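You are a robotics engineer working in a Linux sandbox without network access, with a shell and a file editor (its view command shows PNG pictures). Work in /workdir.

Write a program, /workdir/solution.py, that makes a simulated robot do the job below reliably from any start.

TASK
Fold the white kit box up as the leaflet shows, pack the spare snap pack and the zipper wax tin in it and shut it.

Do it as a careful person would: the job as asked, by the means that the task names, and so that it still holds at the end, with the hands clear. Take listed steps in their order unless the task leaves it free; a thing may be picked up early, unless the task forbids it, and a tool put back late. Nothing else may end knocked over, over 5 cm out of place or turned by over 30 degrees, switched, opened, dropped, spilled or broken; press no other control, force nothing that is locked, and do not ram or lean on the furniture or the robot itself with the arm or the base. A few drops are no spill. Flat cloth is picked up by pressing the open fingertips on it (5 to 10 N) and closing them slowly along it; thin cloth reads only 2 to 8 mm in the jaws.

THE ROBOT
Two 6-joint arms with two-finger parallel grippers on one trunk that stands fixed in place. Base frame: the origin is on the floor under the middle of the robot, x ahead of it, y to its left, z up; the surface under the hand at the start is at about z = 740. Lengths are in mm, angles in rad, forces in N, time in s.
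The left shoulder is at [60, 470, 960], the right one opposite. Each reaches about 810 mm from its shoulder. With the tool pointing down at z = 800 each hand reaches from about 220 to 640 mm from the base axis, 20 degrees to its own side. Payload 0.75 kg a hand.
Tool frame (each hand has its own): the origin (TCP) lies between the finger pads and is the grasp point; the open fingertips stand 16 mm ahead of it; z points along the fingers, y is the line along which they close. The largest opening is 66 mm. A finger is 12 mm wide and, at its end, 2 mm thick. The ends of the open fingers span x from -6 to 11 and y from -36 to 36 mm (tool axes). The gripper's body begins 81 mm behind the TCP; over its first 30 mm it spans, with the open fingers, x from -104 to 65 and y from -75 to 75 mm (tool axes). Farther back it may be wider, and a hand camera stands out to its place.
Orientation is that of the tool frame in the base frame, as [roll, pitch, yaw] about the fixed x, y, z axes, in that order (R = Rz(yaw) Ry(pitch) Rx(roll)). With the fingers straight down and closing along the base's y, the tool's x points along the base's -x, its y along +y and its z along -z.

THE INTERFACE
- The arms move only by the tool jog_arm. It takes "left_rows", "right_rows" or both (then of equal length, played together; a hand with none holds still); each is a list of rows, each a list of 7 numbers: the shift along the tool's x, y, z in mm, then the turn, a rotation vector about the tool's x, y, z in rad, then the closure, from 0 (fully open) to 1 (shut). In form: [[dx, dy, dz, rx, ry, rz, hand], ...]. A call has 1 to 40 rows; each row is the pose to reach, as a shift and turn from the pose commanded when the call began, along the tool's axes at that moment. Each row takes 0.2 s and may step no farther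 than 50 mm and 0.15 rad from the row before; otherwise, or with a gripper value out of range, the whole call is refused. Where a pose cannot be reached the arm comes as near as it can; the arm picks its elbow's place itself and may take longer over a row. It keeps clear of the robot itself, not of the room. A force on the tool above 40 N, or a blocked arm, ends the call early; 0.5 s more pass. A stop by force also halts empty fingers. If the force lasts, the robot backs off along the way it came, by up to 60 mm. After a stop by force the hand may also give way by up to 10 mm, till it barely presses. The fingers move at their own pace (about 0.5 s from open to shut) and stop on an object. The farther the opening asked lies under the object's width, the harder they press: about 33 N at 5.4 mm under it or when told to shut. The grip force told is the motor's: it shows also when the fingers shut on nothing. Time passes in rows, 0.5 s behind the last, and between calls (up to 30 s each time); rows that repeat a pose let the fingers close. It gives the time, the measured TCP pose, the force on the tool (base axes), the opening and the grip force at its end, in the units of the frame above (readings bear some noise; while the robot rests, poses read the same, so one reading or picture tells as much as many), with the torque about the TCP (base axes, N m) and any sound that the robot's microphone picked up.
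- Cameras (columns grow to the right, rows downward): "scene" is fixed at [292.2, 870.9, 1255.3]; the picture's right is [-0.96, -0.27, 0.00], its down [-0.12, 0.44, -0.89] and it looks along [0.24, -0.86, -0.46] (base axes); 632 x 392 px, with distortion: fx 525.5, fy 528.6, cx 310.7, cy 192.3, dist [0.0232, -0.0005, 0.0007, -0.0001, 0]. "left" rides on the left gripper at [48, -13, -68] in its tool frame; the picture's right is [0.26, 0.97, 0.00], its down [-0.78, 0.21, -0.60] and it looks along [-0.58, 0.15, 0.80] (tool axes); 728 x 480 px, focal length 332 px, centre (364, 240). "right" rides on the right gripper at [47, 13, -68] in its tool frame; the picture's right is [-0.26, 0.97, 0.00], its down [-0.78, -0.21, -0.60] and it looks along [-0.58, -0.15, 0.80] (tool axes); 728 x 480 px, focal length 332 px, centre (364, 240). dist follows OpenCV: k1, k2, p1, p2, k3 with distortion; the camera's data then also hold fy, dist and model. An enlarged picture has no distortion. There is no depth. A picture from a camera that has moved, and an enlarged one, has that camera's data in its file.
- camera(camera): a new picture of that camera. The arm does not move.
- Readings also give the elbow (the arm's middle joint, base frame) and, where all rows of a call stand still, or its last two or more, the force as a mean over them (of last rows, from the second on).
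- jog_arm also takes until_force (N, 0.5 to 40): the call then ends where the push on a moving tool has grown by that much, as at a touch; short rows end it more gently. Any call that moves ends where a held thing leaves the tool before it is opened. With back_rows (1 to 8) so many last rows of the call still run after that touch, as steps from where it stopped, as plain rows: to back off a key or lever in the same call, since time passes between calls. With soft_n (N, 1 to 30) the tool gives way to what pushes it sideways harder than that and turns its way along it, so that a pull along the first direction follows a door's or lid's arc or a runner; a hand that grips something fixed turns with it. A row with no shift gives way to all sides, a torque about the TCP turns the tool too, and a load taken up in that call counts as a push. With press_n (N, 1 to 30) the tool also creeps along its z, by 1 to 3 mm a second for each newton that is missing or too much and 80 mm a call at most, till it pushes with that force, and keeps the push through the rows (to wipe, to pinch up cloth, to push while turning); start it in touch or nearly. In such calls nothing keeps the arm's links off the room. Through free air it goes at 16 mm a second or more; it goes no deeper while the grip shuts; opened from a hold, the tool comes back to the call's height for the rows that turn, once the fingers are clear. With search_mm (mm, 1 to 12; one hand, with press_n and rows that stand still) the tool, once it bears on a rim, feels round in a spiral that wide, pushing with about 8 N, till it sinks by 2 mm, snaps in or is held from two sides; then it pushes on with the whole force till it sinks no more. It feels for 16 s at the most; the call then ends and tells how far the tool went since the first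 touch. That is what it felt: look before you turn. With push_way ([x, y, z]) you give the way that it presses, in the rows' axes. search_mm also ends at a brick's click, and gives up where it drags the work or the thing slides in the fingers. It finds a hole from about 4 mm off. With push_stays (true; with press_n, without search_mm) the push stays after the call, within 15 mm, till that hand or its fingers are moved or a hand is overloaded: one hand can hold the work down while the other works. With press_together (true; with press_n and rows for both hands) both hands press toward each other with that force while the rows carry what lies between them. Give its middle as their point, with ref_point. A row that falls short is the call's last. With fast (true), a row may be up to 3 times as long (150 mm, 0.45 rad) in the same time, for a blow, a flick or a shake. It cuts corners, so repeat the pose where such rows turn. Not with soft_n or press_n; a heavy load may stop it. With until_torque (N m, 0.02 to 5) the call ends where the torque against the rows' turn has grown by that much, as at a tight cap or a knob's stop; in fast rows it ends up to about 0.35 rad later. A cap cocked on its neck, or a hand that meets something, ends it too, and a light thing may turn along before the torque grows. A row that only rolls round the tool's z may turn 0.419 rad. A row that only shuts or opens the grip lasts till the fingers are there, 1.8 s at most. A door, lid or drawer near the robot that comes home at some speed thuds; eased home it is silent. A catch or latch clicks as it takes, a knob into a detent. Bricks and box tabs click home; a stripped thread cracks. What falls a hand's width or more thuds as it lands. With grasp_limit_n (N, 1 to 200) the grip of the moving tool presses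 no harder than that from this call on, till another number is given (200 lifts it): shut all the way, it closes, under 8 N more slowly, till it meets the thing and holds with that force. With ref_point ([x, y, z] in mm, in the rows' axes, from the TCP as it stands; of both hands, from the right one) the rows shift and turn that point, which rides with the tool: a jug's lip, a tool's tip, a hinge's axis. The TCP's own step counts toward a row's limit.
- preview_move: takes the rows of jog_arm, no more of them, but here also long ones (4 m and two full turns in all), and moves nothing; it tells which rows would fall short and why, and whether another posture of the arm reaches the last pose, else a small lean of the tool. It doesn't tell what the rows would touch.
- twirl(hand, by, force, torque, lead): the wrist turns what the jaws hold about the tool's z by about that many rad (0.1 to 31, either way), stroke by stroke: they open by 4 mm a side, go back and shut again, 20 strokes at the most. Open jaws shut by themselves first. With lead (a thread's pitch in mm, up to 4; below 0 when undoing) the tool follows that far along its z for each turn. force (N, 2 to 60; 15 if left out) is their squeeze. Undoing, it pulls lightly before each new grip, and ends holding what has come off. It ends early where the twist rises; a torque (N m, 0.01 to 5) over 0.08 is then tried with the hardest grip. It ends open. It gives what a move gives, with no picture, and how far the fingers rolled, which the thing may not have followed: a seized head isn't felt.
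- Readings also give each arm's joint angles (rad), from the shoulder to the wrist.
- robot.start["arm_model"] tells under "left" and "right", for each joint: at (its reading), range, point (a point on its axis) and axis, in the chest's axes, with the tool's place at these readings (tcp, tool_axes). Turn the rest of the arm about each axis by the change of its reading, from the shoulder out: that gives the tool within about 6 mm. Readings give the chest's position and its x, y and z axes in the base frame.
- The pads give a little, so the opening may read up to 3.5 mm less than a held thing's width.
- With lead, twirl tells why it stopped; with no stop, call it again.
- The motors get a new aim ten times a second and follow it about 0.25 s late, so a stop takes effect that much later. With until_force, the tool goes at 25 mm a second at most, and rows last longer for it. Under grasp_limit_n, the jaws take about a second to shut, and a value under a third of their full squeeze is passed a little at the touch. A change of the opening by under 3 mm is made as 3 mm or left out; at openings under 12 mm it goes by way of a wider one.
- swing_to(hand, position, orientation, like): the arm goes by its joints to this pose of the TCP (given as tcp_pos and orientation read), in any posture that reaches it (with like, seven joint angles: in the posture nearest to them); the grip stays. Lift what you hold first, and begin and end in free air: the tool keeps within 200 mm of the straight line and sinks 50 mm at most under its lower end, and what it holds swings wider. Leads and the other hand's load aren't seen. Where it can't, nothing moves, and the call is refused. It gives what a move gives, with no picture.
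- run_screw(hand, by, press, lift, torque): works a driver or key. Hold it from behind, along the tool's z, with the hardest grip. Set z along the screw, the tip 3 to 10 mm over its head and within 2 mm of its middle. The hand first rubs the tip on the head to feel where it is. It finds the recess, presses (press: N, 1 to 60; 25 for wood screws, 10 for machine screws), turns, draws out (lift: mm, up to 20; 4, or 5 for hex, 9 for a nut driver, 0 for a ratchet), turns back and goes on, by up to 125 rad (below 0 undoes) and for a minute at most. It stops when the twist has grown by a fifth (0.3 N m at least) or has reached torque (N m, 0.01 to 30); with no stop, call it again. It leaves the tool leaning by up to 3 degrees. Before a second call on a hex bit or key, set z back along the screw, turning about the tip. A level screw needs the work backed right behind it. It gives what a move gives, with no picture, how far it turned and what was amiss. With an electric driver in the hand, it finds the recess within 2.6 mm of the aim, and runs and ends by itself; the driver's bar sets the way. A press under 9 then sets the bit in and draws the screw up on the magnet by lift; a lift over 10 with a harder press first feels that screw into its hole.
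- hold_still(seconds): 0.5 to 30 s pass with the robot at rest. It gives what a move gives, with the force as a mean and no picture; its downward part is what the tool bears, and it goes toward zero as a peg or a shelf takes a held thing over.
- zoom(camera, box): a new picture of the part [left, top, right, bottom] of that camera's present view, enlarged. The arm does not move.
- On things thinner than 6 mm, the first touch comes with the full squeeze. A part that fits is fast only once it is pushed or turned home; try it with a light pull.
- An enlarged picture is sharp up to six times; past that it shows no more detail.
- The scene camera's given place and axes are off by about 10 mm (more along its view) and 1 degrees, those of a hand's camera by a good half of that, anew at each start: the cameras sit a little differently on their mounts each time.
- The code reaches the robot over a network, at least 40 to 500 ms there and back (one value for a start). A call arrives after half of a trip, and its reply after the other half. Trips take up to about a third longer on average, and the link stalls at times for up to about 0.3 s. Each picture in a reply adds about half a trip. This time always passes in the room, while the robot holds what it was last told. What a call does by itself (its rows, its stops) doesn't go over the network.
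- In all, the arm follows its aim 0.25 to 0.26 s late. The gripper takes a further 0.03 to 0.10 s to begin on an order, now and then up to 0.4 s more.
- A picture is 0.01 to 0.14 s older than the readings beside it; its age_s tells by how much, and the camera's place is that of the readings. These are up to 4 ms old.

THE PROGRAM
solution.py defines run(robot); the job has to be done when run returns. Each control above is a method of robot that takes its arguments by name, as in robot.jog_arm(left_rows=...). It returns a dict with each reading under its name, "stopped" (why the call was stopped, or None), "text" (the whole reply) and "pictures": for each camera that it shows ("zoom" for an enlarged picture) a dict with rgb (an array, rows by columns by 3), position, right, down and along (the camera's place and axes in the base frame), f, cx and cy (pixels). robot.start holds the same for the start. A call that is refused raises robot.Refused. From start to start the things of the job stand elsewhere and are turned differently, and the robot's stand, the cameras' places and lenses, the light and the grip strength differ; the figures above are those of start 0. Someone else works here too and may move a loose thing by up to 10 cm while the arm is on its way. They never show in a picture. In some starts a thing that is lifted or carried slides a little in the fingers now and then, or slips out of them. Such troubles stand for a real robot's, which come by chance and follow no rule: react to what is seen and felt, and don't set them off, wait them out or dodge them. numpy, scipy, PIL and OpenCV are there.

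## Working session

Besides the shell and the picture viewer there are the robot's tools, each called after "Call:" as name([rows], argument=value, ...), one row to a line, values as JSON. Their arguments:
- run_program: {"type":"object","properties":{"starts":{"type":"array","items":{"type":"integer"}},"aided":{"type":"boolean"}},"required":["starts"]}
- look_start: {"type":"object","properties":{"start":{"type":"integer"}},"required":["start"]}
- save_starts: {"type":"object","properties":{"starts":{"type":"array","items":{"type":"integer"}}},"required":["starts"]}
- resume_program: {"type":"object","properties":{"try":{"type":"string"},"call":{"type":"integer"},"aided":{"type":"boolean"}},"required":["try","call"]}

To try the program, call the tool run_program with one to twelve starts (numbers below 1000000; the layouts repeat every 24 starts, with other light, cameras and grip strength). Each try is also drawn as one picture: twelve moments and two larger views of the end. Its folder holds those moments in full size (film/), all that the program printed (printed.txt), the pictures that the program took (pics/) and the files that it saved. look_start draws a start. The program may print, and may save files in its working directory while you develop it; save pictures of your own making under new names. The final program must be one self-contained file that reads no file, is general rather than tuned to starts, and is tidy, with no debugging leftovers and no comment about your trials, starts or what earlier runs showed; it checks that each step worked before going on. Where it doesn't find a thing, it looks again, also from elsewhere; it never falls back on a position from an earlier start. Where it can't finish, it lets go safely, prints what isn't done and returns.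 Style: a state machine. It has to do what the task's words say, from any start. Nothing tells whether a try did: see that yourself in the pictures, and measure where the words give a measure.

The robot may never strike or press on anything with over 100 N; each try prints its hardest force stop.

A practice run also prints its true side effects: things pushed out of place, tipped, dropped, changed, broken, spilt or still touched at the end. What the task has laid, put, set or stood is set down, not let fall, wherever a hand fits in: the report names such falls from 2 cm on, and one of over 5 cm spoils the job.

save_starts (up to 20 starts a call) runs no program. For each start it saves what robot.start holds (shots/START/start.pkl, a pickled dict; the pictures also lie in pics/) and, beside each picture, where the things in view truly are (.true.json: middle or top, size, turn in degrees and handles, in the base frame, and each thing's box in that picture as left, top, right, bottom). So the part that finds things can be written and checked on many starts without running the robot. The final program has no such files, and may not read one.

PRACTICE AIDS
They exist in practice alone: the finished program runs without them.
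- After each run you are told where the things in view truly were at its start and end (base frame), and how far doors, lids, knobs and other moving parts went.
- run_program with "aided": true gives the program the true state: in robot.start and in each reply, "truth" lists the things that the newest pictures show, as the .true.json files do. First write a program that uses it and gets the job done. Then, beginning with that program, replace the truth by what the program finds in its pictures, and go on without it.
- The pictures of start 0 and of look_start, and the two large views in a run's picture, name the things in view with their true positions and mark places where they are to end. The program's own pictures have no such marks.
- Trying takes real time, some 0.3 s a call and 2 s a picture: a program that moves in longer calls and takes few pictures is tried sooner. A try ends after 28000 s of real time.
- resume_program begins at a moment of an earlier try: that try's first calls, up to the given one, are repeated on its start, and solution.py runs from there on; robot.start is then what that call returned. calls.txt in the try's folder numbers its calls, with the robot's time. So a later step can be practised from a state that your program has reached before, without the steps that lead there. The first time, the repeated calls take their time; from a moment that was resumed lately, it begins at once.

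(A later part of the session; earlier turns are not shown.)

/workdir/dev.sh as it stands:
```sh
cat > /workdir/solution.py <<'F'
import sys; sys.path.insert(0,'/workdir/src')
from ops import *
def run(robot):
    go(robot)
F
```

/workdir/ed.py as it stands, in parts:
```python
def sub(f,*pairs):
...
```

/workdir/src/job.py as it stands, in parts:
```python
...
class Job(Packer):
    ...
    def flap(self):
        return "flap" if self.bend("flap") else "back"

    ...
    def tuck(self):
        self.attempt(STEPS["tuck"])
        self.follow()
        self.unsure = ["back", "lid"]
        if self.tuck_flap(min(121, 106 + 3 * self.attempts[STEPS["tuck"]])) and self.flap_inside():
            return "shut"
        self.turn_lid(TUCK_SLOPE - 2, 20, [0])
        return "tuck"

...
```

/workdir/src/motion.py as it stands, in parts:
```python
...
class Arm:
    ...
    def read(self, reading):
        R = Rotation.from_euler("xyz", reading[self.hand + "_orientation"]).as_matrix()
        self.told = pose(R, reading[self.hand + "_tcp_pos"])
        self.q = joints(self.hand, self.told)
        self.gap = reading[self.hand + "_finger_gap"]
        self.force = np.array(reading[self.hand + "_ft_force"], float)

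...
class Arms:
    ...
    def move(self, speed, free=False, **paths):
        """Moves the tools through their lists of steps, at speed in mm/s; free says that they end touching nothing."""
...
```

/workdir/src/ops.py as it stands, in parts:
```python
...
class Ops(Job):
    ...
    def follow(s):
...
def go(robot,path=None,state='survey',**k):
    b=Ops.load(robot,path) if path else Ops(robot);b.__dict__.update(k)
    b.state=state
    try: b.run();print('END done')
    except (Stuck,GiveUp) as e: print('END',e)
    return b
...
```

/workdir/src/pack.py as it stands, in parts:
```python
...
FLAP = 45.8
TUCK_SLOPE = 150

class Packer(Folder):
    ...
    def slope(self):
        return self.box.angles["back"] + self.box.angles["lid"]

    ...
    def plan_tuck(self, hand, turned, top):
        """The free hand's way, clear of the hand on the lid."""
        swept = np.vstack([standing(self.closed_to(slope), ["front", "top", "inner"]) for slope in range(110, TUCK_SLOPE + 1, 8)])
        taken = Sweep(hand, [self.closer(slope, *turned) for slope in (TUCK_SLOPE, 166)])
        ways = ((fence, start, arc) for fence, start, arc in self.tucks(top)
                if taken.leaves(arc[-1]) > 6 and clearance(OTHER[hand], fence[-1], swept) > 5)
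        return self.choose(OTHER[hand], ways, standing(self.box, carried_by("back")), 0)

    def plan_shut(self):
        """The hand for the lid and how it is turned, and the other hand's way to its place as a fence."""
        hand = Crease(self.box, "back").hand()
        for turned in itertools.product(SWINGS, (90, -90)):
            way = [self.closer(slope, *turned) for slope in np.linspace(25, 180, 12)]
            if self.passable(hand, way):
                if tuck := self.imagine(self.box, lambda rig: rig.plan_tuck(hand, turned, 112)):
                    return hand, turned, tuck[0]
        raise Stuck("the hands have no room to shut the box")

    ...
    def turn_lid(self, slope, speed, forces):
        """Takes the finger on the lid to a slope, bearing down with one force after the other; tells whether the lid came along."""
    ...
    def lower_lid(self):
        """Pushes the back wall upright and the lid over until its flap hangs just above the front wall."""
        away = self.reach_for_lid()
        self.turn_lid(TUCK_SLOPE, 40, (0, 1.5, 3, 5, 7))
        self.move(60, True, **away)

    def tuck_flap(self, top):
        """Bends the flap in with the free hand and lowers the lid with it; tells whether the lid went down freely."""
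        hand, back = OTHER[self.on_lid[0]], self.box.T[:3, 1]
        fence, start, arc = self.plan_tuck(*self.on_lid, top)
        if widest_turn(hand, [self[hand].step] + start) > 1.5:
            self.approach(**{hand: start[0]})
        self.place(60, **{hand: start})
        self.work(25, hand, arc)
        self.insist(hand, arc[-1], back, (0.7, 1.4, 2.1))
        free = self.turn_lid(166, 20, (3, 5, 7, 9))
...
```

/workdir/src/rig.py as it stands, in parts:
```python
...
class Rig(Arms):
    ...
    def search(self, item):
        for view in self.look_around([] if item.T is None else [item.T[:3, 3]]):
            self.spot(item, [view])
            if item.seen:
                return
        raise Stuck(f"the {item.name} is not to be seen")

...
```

Call:
run_program(starts=[62,110,134,158], aided=true)

```text
start 62: the program ran to its end; ended at 1762 s after 885 calls; force stops 0; side effects: none; picture: runs/077_start62/film.png
truly, at the start (base frame, mm): white kit box middle [416.0, 293.0, 741.0], turned 67.0 degrees; spare snap pack middle [585.0, 110.0, 749.0], turned -9.0 degrees; white kit box inside top [414.0, 294.0, 743.0], turned 67.0 degrees; zipper wax tin middle [437.0, 85.0, 749.0], turned -76.0 degrees; kit box leaflet middle [440.0, 625.0, 873.0], turned -38.0 degrees; white kit box right back ear middle [374.0, 434.0, 741.0], turned to 0.0 degrees (shut 90.0, open 0.0); white kit box right lid wing middle [283.0, 459.0, 741.0], turned to 0.0 degrees (shut 90.0, open 0.0); white kit box right side middle [460.0, 399.0, 741.0], turned to 0.0 degrees (shut 90.0, open 0.0); white kit box back wall middle [329.0, 330.0, 741.0], turned to -0.0 degrees (shut 90.0, open 0.0); white kit box lid middle [247.0, 364.0, 741.0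], turned to 0.0 degrees (shut 90.0, open 0.0); white kit box lid flap middle [169.0, 396.0, 741.0], turned to 0.0 degrees (shut 90.0, open 0.0); white kit box right front ear middle [545.0, 363.0, 741.0], turned to -0.0 degrees (shut 90.0, open 0.0); white kit box left lid wing middle [205.0, 270.0, 741.0], turned to 0.0 degrees (shut 90.0, open 0.0); white kit box left back ear middle [287.0, 224.0, 741.0], turned to 0.0 degrees (shut 90.0, open 0.0); white kit box front wall middle [503.0, 257.0, 741.0], turned to -0.0 degrees (shut 90.0, open 0.0); white kit box left side middle [372.0, 188.0, 741.0], turned to 0.0 degrees (shut 90.0, open 0.0)
truly, at the end (base frame, mm): white kit box middle [491.0, 88.0, 741.0], turned -156.0 degrees; white kit box wall top middle [465.0, 146.0, 797.0], turned to 88.5 degrees (shut 90.0, open 0.0); white kit box right front ear middle [413.0, 122.0, 769.0], turned to 89.6 degrees (shut 90.0, open 0.0); white kit box front wall middle [464.0, 149.0, 769.0], turned to 89.5 degrees (shut 90.0, open 0.0); white kit box inner wall middle [466.0, 142.0, 770.0], turned to 90.8 degrees (shut 90.0, open 0.0); white kit box right side middle [412.0, 53.0, 769.0], turned to 89.9 degrees (shut 90.0, open 0.0); white kit box right lid wing middle [420.0, 51.0, 773.0], turned to 98.4 degrees (shut 90.0, open 0.0); white kit box lid middle [493.0, 81.0, 793.0], turned to 95.1 degrees (shut 90.0, open 0.0); white kit box left front ear middle [517.0, 169.0, 769.0], turned to 89.6 degrees (shut 90.0, open 0.0); white kit box right back ear middle [464.0, 6.0, 769.0], turned to 89.5 degrees (shut 90.0, open 0.0); white kit box left lid wing middle [564.0, 115.0, 773.0], turned to 101.8 degrees (shut 90.0, open 0.0); white kit box left side middle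 [570.0, 123.0, 769.0], turned to 89.8 degrees (shut 90.0, open 0.0); white kit box back wall middle [518.0, 26.0, 769.0], turned to 88.0 degrees (shut 90.0, open 0.0); kit box leaflet middle [440.0, 625.0, 873.0], turned -38.0 degrees
truly, parts that move: white kit box right back ear turns from 90 (shut) to 0 (open) degrees: 0 at the start, -25.5 to 156.9 on the way, 89.5 at the end; white kit box right lid wing turns from 90 (shut) to 0 (open) degrees: 0 at the start, 0 to 172 on the way, 98.4 at the end; white kit box right side turns from 90 (shut) to 0 (open) degrees: 0 at the start, 0 to 145.5 on the way, 89.9 at the end; white kit box back wall turns from 90 (shut) to 0 (open) degrees: -0 at the start, -4.4 to 90.5 on the way, 88 at the end; white kit box lid turns from 90 (shut) to 0 (open) degrees: 0 at the start, -0.2 to 95.2 on the way, 95.1 at the end; white kit box lid flap turns from 90 (shut) to 0 (open) degrees: 0 at the start, 0 to 117 on the way, 84.7 at the end; white kit box right front ear turns from 90 (shut) to 0 (open) degrees: -0 at the start, -25.5 to 158.6 on the way, 89.6 at the end; white kit box left lid wing turns from 90 (shut) to 0 (open) degrees: 0 at the start, 0 to 172 on the way, 101.8 at the end

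start 110: the program ran to its end; ended at 2235 s after 977 calls; force stops 0; side effects: wj kit box lid is still touched; picture: runs/077_start110/film.png
truly, at the start (base frame, mm): white kit box middle [416.0, 293.0, 741.0], turned 67.0 degrees; spare snap pack middle [585.0, 110.0, 749.0], turned -9.0 degrees; white kit box inside top [414.0, 294.0, 743.0], turned 67.0 degrees; zipper wax tin middle [437.0, 85.0, 749.0], turned -76.0 degrees; white kit box back wall middle [329.0, 330.0, 741.0], turned to -0.0 degrees (shut 90.0, open 0.0); white kit box lid middle [247.0, 364.0, 741.0], turned to 0.0 degrees (shut 90.0, open 0.0); white kit box right back ear middle [374.0, 434.0, 741.0], turned to 0.0 degrees (shut 90.0, open 0.0); white kit box right lid wing middle [283.0, 459.0, 741.0], turned to 0.0 degrees (shut 90.0, open 0.0); white kit box left back ear middle [287.0, 224.0, 741.0], turned to 0.0 degrees (shut 90.0, open 0.0); white kit box left lid wing middle [205.0, 270.0, 741.0], turned to 0.0 degrees (shut 90.0, open 0.0); white kit box right side middle [460.0, 399.0, 741.0], turned to 0.0 degrees (shut 90.0, open 0.0); white kit box lid flap middle [169.0, 396.0, 741.0], turned to 0.0 degrees (shut 90.0, open 0.0); white kit box left side middle [372.0, 188.0, 741.0], turned to 0.0 degrees (shut 90.0, open 0.0); white kit box front wall middle [503.0, 257.0, 741.0], turned to -0.0 degrees (shut 90.0, open 0.0); kit box leaflet middle [440.0, 625.0, 873.0], turned -38.0 degrees; white kit box right front ear middle [545.0, 363.0, 741.0], turned to -0.0 degrees (shut 90.0, open 0.0)
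truly, at the end (base frame, mm): white kit box middle [500.0, 90.0, 741.0], turned -153.0 degrees; spare snap pack middle [463.0, 86.0, 752.0], turned 19.0 degrees; white kit box inside top [501.0, 89.0, 743.0], turned -153.0 degrees; zipper wax tin middle [535.0, 121.0, 752.0], turned -44.0 degrees; white kit box lid middle [506.0, 77.0, 804.0], turned to 91.6 degrees (shut 90.0, open 0.0); white kit box wall top middle [471.0, 147.0, 797.0], turned to 89.1 degrees (shut 90.0, open 0.0); white kit box front wall middle [470.0, 150.0, 769.0], turned to 89.5 degrees (shut 90.0, open 0.0); white kit box lid flap middle [470.0, 149.0, 824.0], turned to -21.7 degrees (shut 90.0, open 0.0); white kit box inner wall middle [473.0, 143.0, 769.0], turned to 90.1 degrees (shut 90.0, open 0.0); white kit box back wall middle [532.0, 27.0, 769.0], turned to 80.6 degrees (shut 90.0, open 0.0); white kit box right lid wing middle [439.0, 49.0, 786.0], turned to 115.9 degrees (shut 90.0, open 0.0); white kit box right back ear middle [442.0, 23.0, 769.0], turned to 172.0 degrees (shut 90.0, open 0.0); white kit box right side middle [423.0, 51.0, 769.0], turned to 89.9 degrees (shut 90.0, open 0.0); white kit box left lid wing middle [571.0, 116.0, 786.0], turned to 111.6 degrees (shut 90.0, open 0.0); white kit box left back ear middle [589.0, 97.0, 769.0], turned to 172.0 degrees (shut 90.0, open 0.0); white kit box left side middle [578.0, 129.0, 769.0], turned to 89.1 degrees (shut 90.0, open 0.0)
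truly, parts that move: white kit box back wall turns from 90 (shut) to 0 (open) degrees: -0 at the start, -2 to 90.6 on the way, 80.6 at the end; white kit box lid turns from 90 (shut) to 0 (open) degrees: 0 at the start, -0.1 to 94 on the way, 91.6 at the end; white kit box right back ear turns from 90 (shut) to 0 (open) degrees: 0 at the start, -20 to 172 on the way, 172 at the end; white kit box right lid wing turns from 90 (shut) to 0 (open) degrees: 0 at the start, 0 to 161.5 on the way, 115.9 at the end; white kit box left back ear turns from 90 (shut) to 0 (open) degrees: 0 at the start, -24.5 to 172 on the way, 172 at the end; white kit box left lid wing turns from 90 (shut) to 0 (open) degrees: 0 at the start, 0 to 163.2 on the way, 111.6 at the end; white kit box right side turns from 90 (shut) to 0 (open) degrees: 0 at the start, 0 to 143.5 on the way, 89.9 at the end; white kit box lid flap turns from 90 (shut) to 0 (open) degrees: 0 at the start, -76.9 to 124 on the way, -21.7 at the end

start 134: the program ran to its end; ended at 1643 s after 836 calls; force stops 0; side effects: none; picture: runs/077_start134/film.png
truly, at the start (base frame, mm): white kit box middle [416.0, 293.0, 741.0], turned 67.0 degrees; spare snap pack middle [585.0, 110.0, 749.0], turned -9.0 degrees; white kit box inside top [414.0, 294.0, 743.0], turned 67.0 degrees; zipper wax tin middle [437.0, 85.0, 749.0], turned -76.0 degrees; white kit box back wall middle [329.0, 330.0, 741.0], turned to -0.0 degrees (shut 90.0, open 0.0); white kit box right back ear middle [374.0, 434.0, 741.0], turned to 0.0 degrees (shut 90.0, open 0.0); white kit box lid middle [247.0, 364.0, 741.0], turned to 0.0 degrees (shut 90.0, open 0.0); white kit box right lid wing middle [283.0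, 459.0, 741.0], turned to 0.0 degrees (shut 90.0, open 0.0); white kit box right side middle [460.0, 399.0, 741.0], turned to 0.0 degrees (shut 90.0, open 0.0); white kit box left back ear middle [287.0, 224.0, 741.0], turned to 0.0 degrees (shut 90.0, open 0.0); white kit box left lid wing middle [205.0, 270.0, 741.0], turned to 0.0 degrees (shut 90.0, open 0.0); kit box leaflet middle [440.0, 625.0, 873.0], turned -38.0 degrees; white kit box lid flap middle [169.0, 396.0, 741.0], turned to 0.0 degrees (shut 90.0, open 0.0); white kit box left side middle [372.0, 188.0, 741.0], turned to 0.0 degrees (shut 90.0, open 0.0); white kit box front wall middle [503.0, 257.0, 741.0], turned to -0.0 degrees (shut 90.0, open 0.0); white kit box right front ear middle [545.0, 363.0, 741.0], turned to -0.0 degrees (shut 90.0, open 0.0)
truly, at the end (base frame, mm): white kit box middle [511.0, 90.0, 741.0], turned -156.0 degrees; white kit box wall top middle [486.0, 148.0, 797.0], turned to 87.2 degrees (shut 90.0, open 0.0); white kit box front wall middle [484.0, 151.0, 769.0], turned to 89.5 degrees (shut 90.0, open 0.0); white kit box inner wall middle [487.0, 144.0, 770.0], turned to 92.1 degrees (shut 90.0, open 0.0); white kit box right side middle [432.0, 55.0, 769.0], turned to 89.9 degrees (shut 90.0, open 0.0); white kit box right lid wing middle [441.0, 53.0, 773.0], turned to 98.1 degrees (shut 90.0, open 0.0); white kit box lid middle [514.0, 83.0, 793.0], turned to 95.2 degrees (shut 90.0, open 0.0); white kit box right back ear middle [485.0, 9.0, 769.0], turned to 89.5 degrees (shut 90.0, open 0.0); white kit box left side middle [591.0, 125.0, 769.0], turned to 89.8 degrees (shut 90.0, open 0.0); white kit box back wall middle [539.0, 28.0, 769.0], turned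 to 87.9 degrees (shut 90.0, open 0.0)
truly, parts that move: white kit box back wall turns from 90 (shut) to 0 (open) degrees: -0 at the start, -1.2 to 90.5 on the way, 87.9 at the end; white kit box right back ear turns from 90 (shut) to 0 (open) degrees: 0 at the start, -27.9 to 158.5 on the way, 89.5 at the end; white kit box lid turns from 90 (shut) to 0 (open) degrees: 0 at the start, -0.2 to 95.2 on the way, 95.2 at the end; white kit box right lid wing turns from 90 (shut) to 0 (open) degrees: 0 at the start, 0 to 167.7 on the way, 98.1 at the end; white kit box right side turns from 90 (shut) to 0 (open) degrees: 0 at the start, 0 to 146.8 on the way, 89.9 at the end; white kit box left back ear turns from 90 (shut) to 0 (open) degrees: 0 at the start, -28.1 to 157.3 on the way, 90.3 at the end; white kit box left lid wing turns from 90 (shut) to 0 (open) degrees: 0 at the start, 0 to 164.8 on the way, 95.9 at the end; white kit box lid flap turns from 90 (shut) to 0 (open) degrees: 0 at the start, 0 to 114.2 on the way, 84.6 at the end

start 158: the program ran to its end; ended at 1600 s after 794 calls; force stops 0; side effects: none; picture: runs/077_start158/film.png
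truly, at the start (base frame, mm): white kit box middle [416.0, 293.0, 741.0], turned 67.0 degrees; spare snap pack middle [585.0, 110.0, 749.0], turned -9.0 degrees; white kit box inside top [414.0, 294.0, 743.0], turned 67.0 degrees; zipper wax tin middle [437.0, 85.0, 749.0], turned -76.0 degrees; white kit box left front ear middle [457.0, 152.0, 741.0], turned to -0.0 degrees (shut 90.0, open 0.0); white kit box left side middle [372.0, 188.0, 741.0], turned to 0.0 degrees (shut 90.0, open 0.0); kit box leaflet middle [440.0, 625.0, 873.0], turned -38.0 degrees; white kit box left back ear middle [287.0, 224.0, 741.0], turned to 0.0 degrees (shut 90.0, open 0.0); white kit box right back ear middle [374.0, 434.0, 741.0], turned to 0.0 degrees (shut 90.0, open 0.0); white kit box right lid wing middle [283.0, 459.0, 741.0], turned to 0.0 degrees (shut 90.0, open 0.0); white kit box right side middle [460.0, 399.0, 741.0], turned to 0.0 degrees (shut 90.0, open 0.0); white kit box back wall middle [329.0, 330.0, 741.0], turned to -0.0 degrees (shut 90.0, open 0.0); white kit box lid middle [247.0, 364.0, 741.0], turned to 0.0 degrees (shut 90.0, open 0.0); white kit box front wall middle [503.0, 257.0, 741.0], turned to -0.0 degrees (shut 90.0, open 0.0); white kit box left lid wing middle [205.0, 270.0, 741.0], turned to 0.0 degrees (shut 90.0, open 0.0); white kit box wall top middle [531.0, 245.0, 741.0], turned to -0.0 degrees (shut 90.0, open 0.0)
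truly, at the end (base frame, mm): white kit box middle [515.0, 96.0, 741.0], turned -156.0 degrees; white kit box wall top middle [488.0, 154.0, 797.0], turned to 88.5 degrees (shut 90.0, open 0.0); white kit box right front ear middle [436.0, 130.0, 769.0], turned to 89.6 degrees (shut 90.0, open 0.0); white kit box front wall middle [487.0, 157.0, 769.0], turned to 89.5 degrees (shut 90.0, open 0.0); white kit box inner wall middle [490.0, 150.0, 770.0], turned to 90.7 degrees (shut 90.0, open 0.0); white kit box lid flap middle [492.0, 146.0, 768.0], turned to 85.1 degrees (shut 90.0, open 0.0); white kit box right side middle [436.0, 60.0, 769.0], turned to 89.8 degrees (shut 90.0, open 0.0); white kit box right lid wing middle [445.0, 59.0, 773.0], turned to 100.4 degrees (shut 90.0, open 0.0); white kit box lid middle [517.0, 89.0, 794.0], turned to 94.7 degrees (shut 90.0, open 0.0); white kit box left front ear middle [541.0, 177.0, 769.0], turned to 89.6 degrees (shut 90.0, open 0.0); white kit box right back ear middle [488.0, 15.0, 769.0], turned to 90.5 degrees (shut 90.0, open 0.0); white kit box left lid wing middle [590.0, 124.0, 773.0], turned to 92.9 degrees (shut 90.0, open 0.0); white kit box left side middle [593.0, 131.0, 769.0], turned to 89.8 degrees (shut 90.0, open 0.0); white kit box back wall middle [542.0, 34.0, 769.0], turned to 88.0 degrees (shut 90.0, open 0.0); white kit box left back ear middle [592.0, 62.0, 769.0], turned to 90.9 degrees (shut 90.0, open 0.0); kit box leaflet middle [440.0, 625.0, 873.0], turned -38.0 degrees
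truly, parts that move: white kit box left front ear turns from 90 (shut) to 0 (open) degrees: -0 at the start, -27.9 to 159.7 on the way, 89.6 at the end; white kit box left side turns from 90 (shut) to 0 (open) degrees: 0 at the start, 0 to 146.9 on the way, 89.8 at the end; white kit box left back ear turns from 90 (shut) to 0 (open) degrees: 0 at the start, -27.9 to 163.7 on the way, 90.9 at the end; white kit box right back ear turns from 90 (shut) to 0 (open) degrees: 0 at the start, -31.6 to 157.6 on the way, 90.5 at the end; white kit box right lid wing turns from 90 (shut) to 0 (open) degrees: 0 at the start, 0 to 170.2 on the way, 100.4 at the end; white kit box right side turns from 90 (shut) to 0 (open) degrees: 0 at the start, 0 to 147.8 on the way, 89.8 at the end; white kit box back wall turns from 90 (shut) to 0 (open) degrees: -0 at the start, -4.3 to 90.5 on the way, 88 at the end; white kit box lid turns from 90 (shut) to 0 (open) degrees: 0 at the start, -0.1 to 94.7 on the way, 94.7 at the end
```

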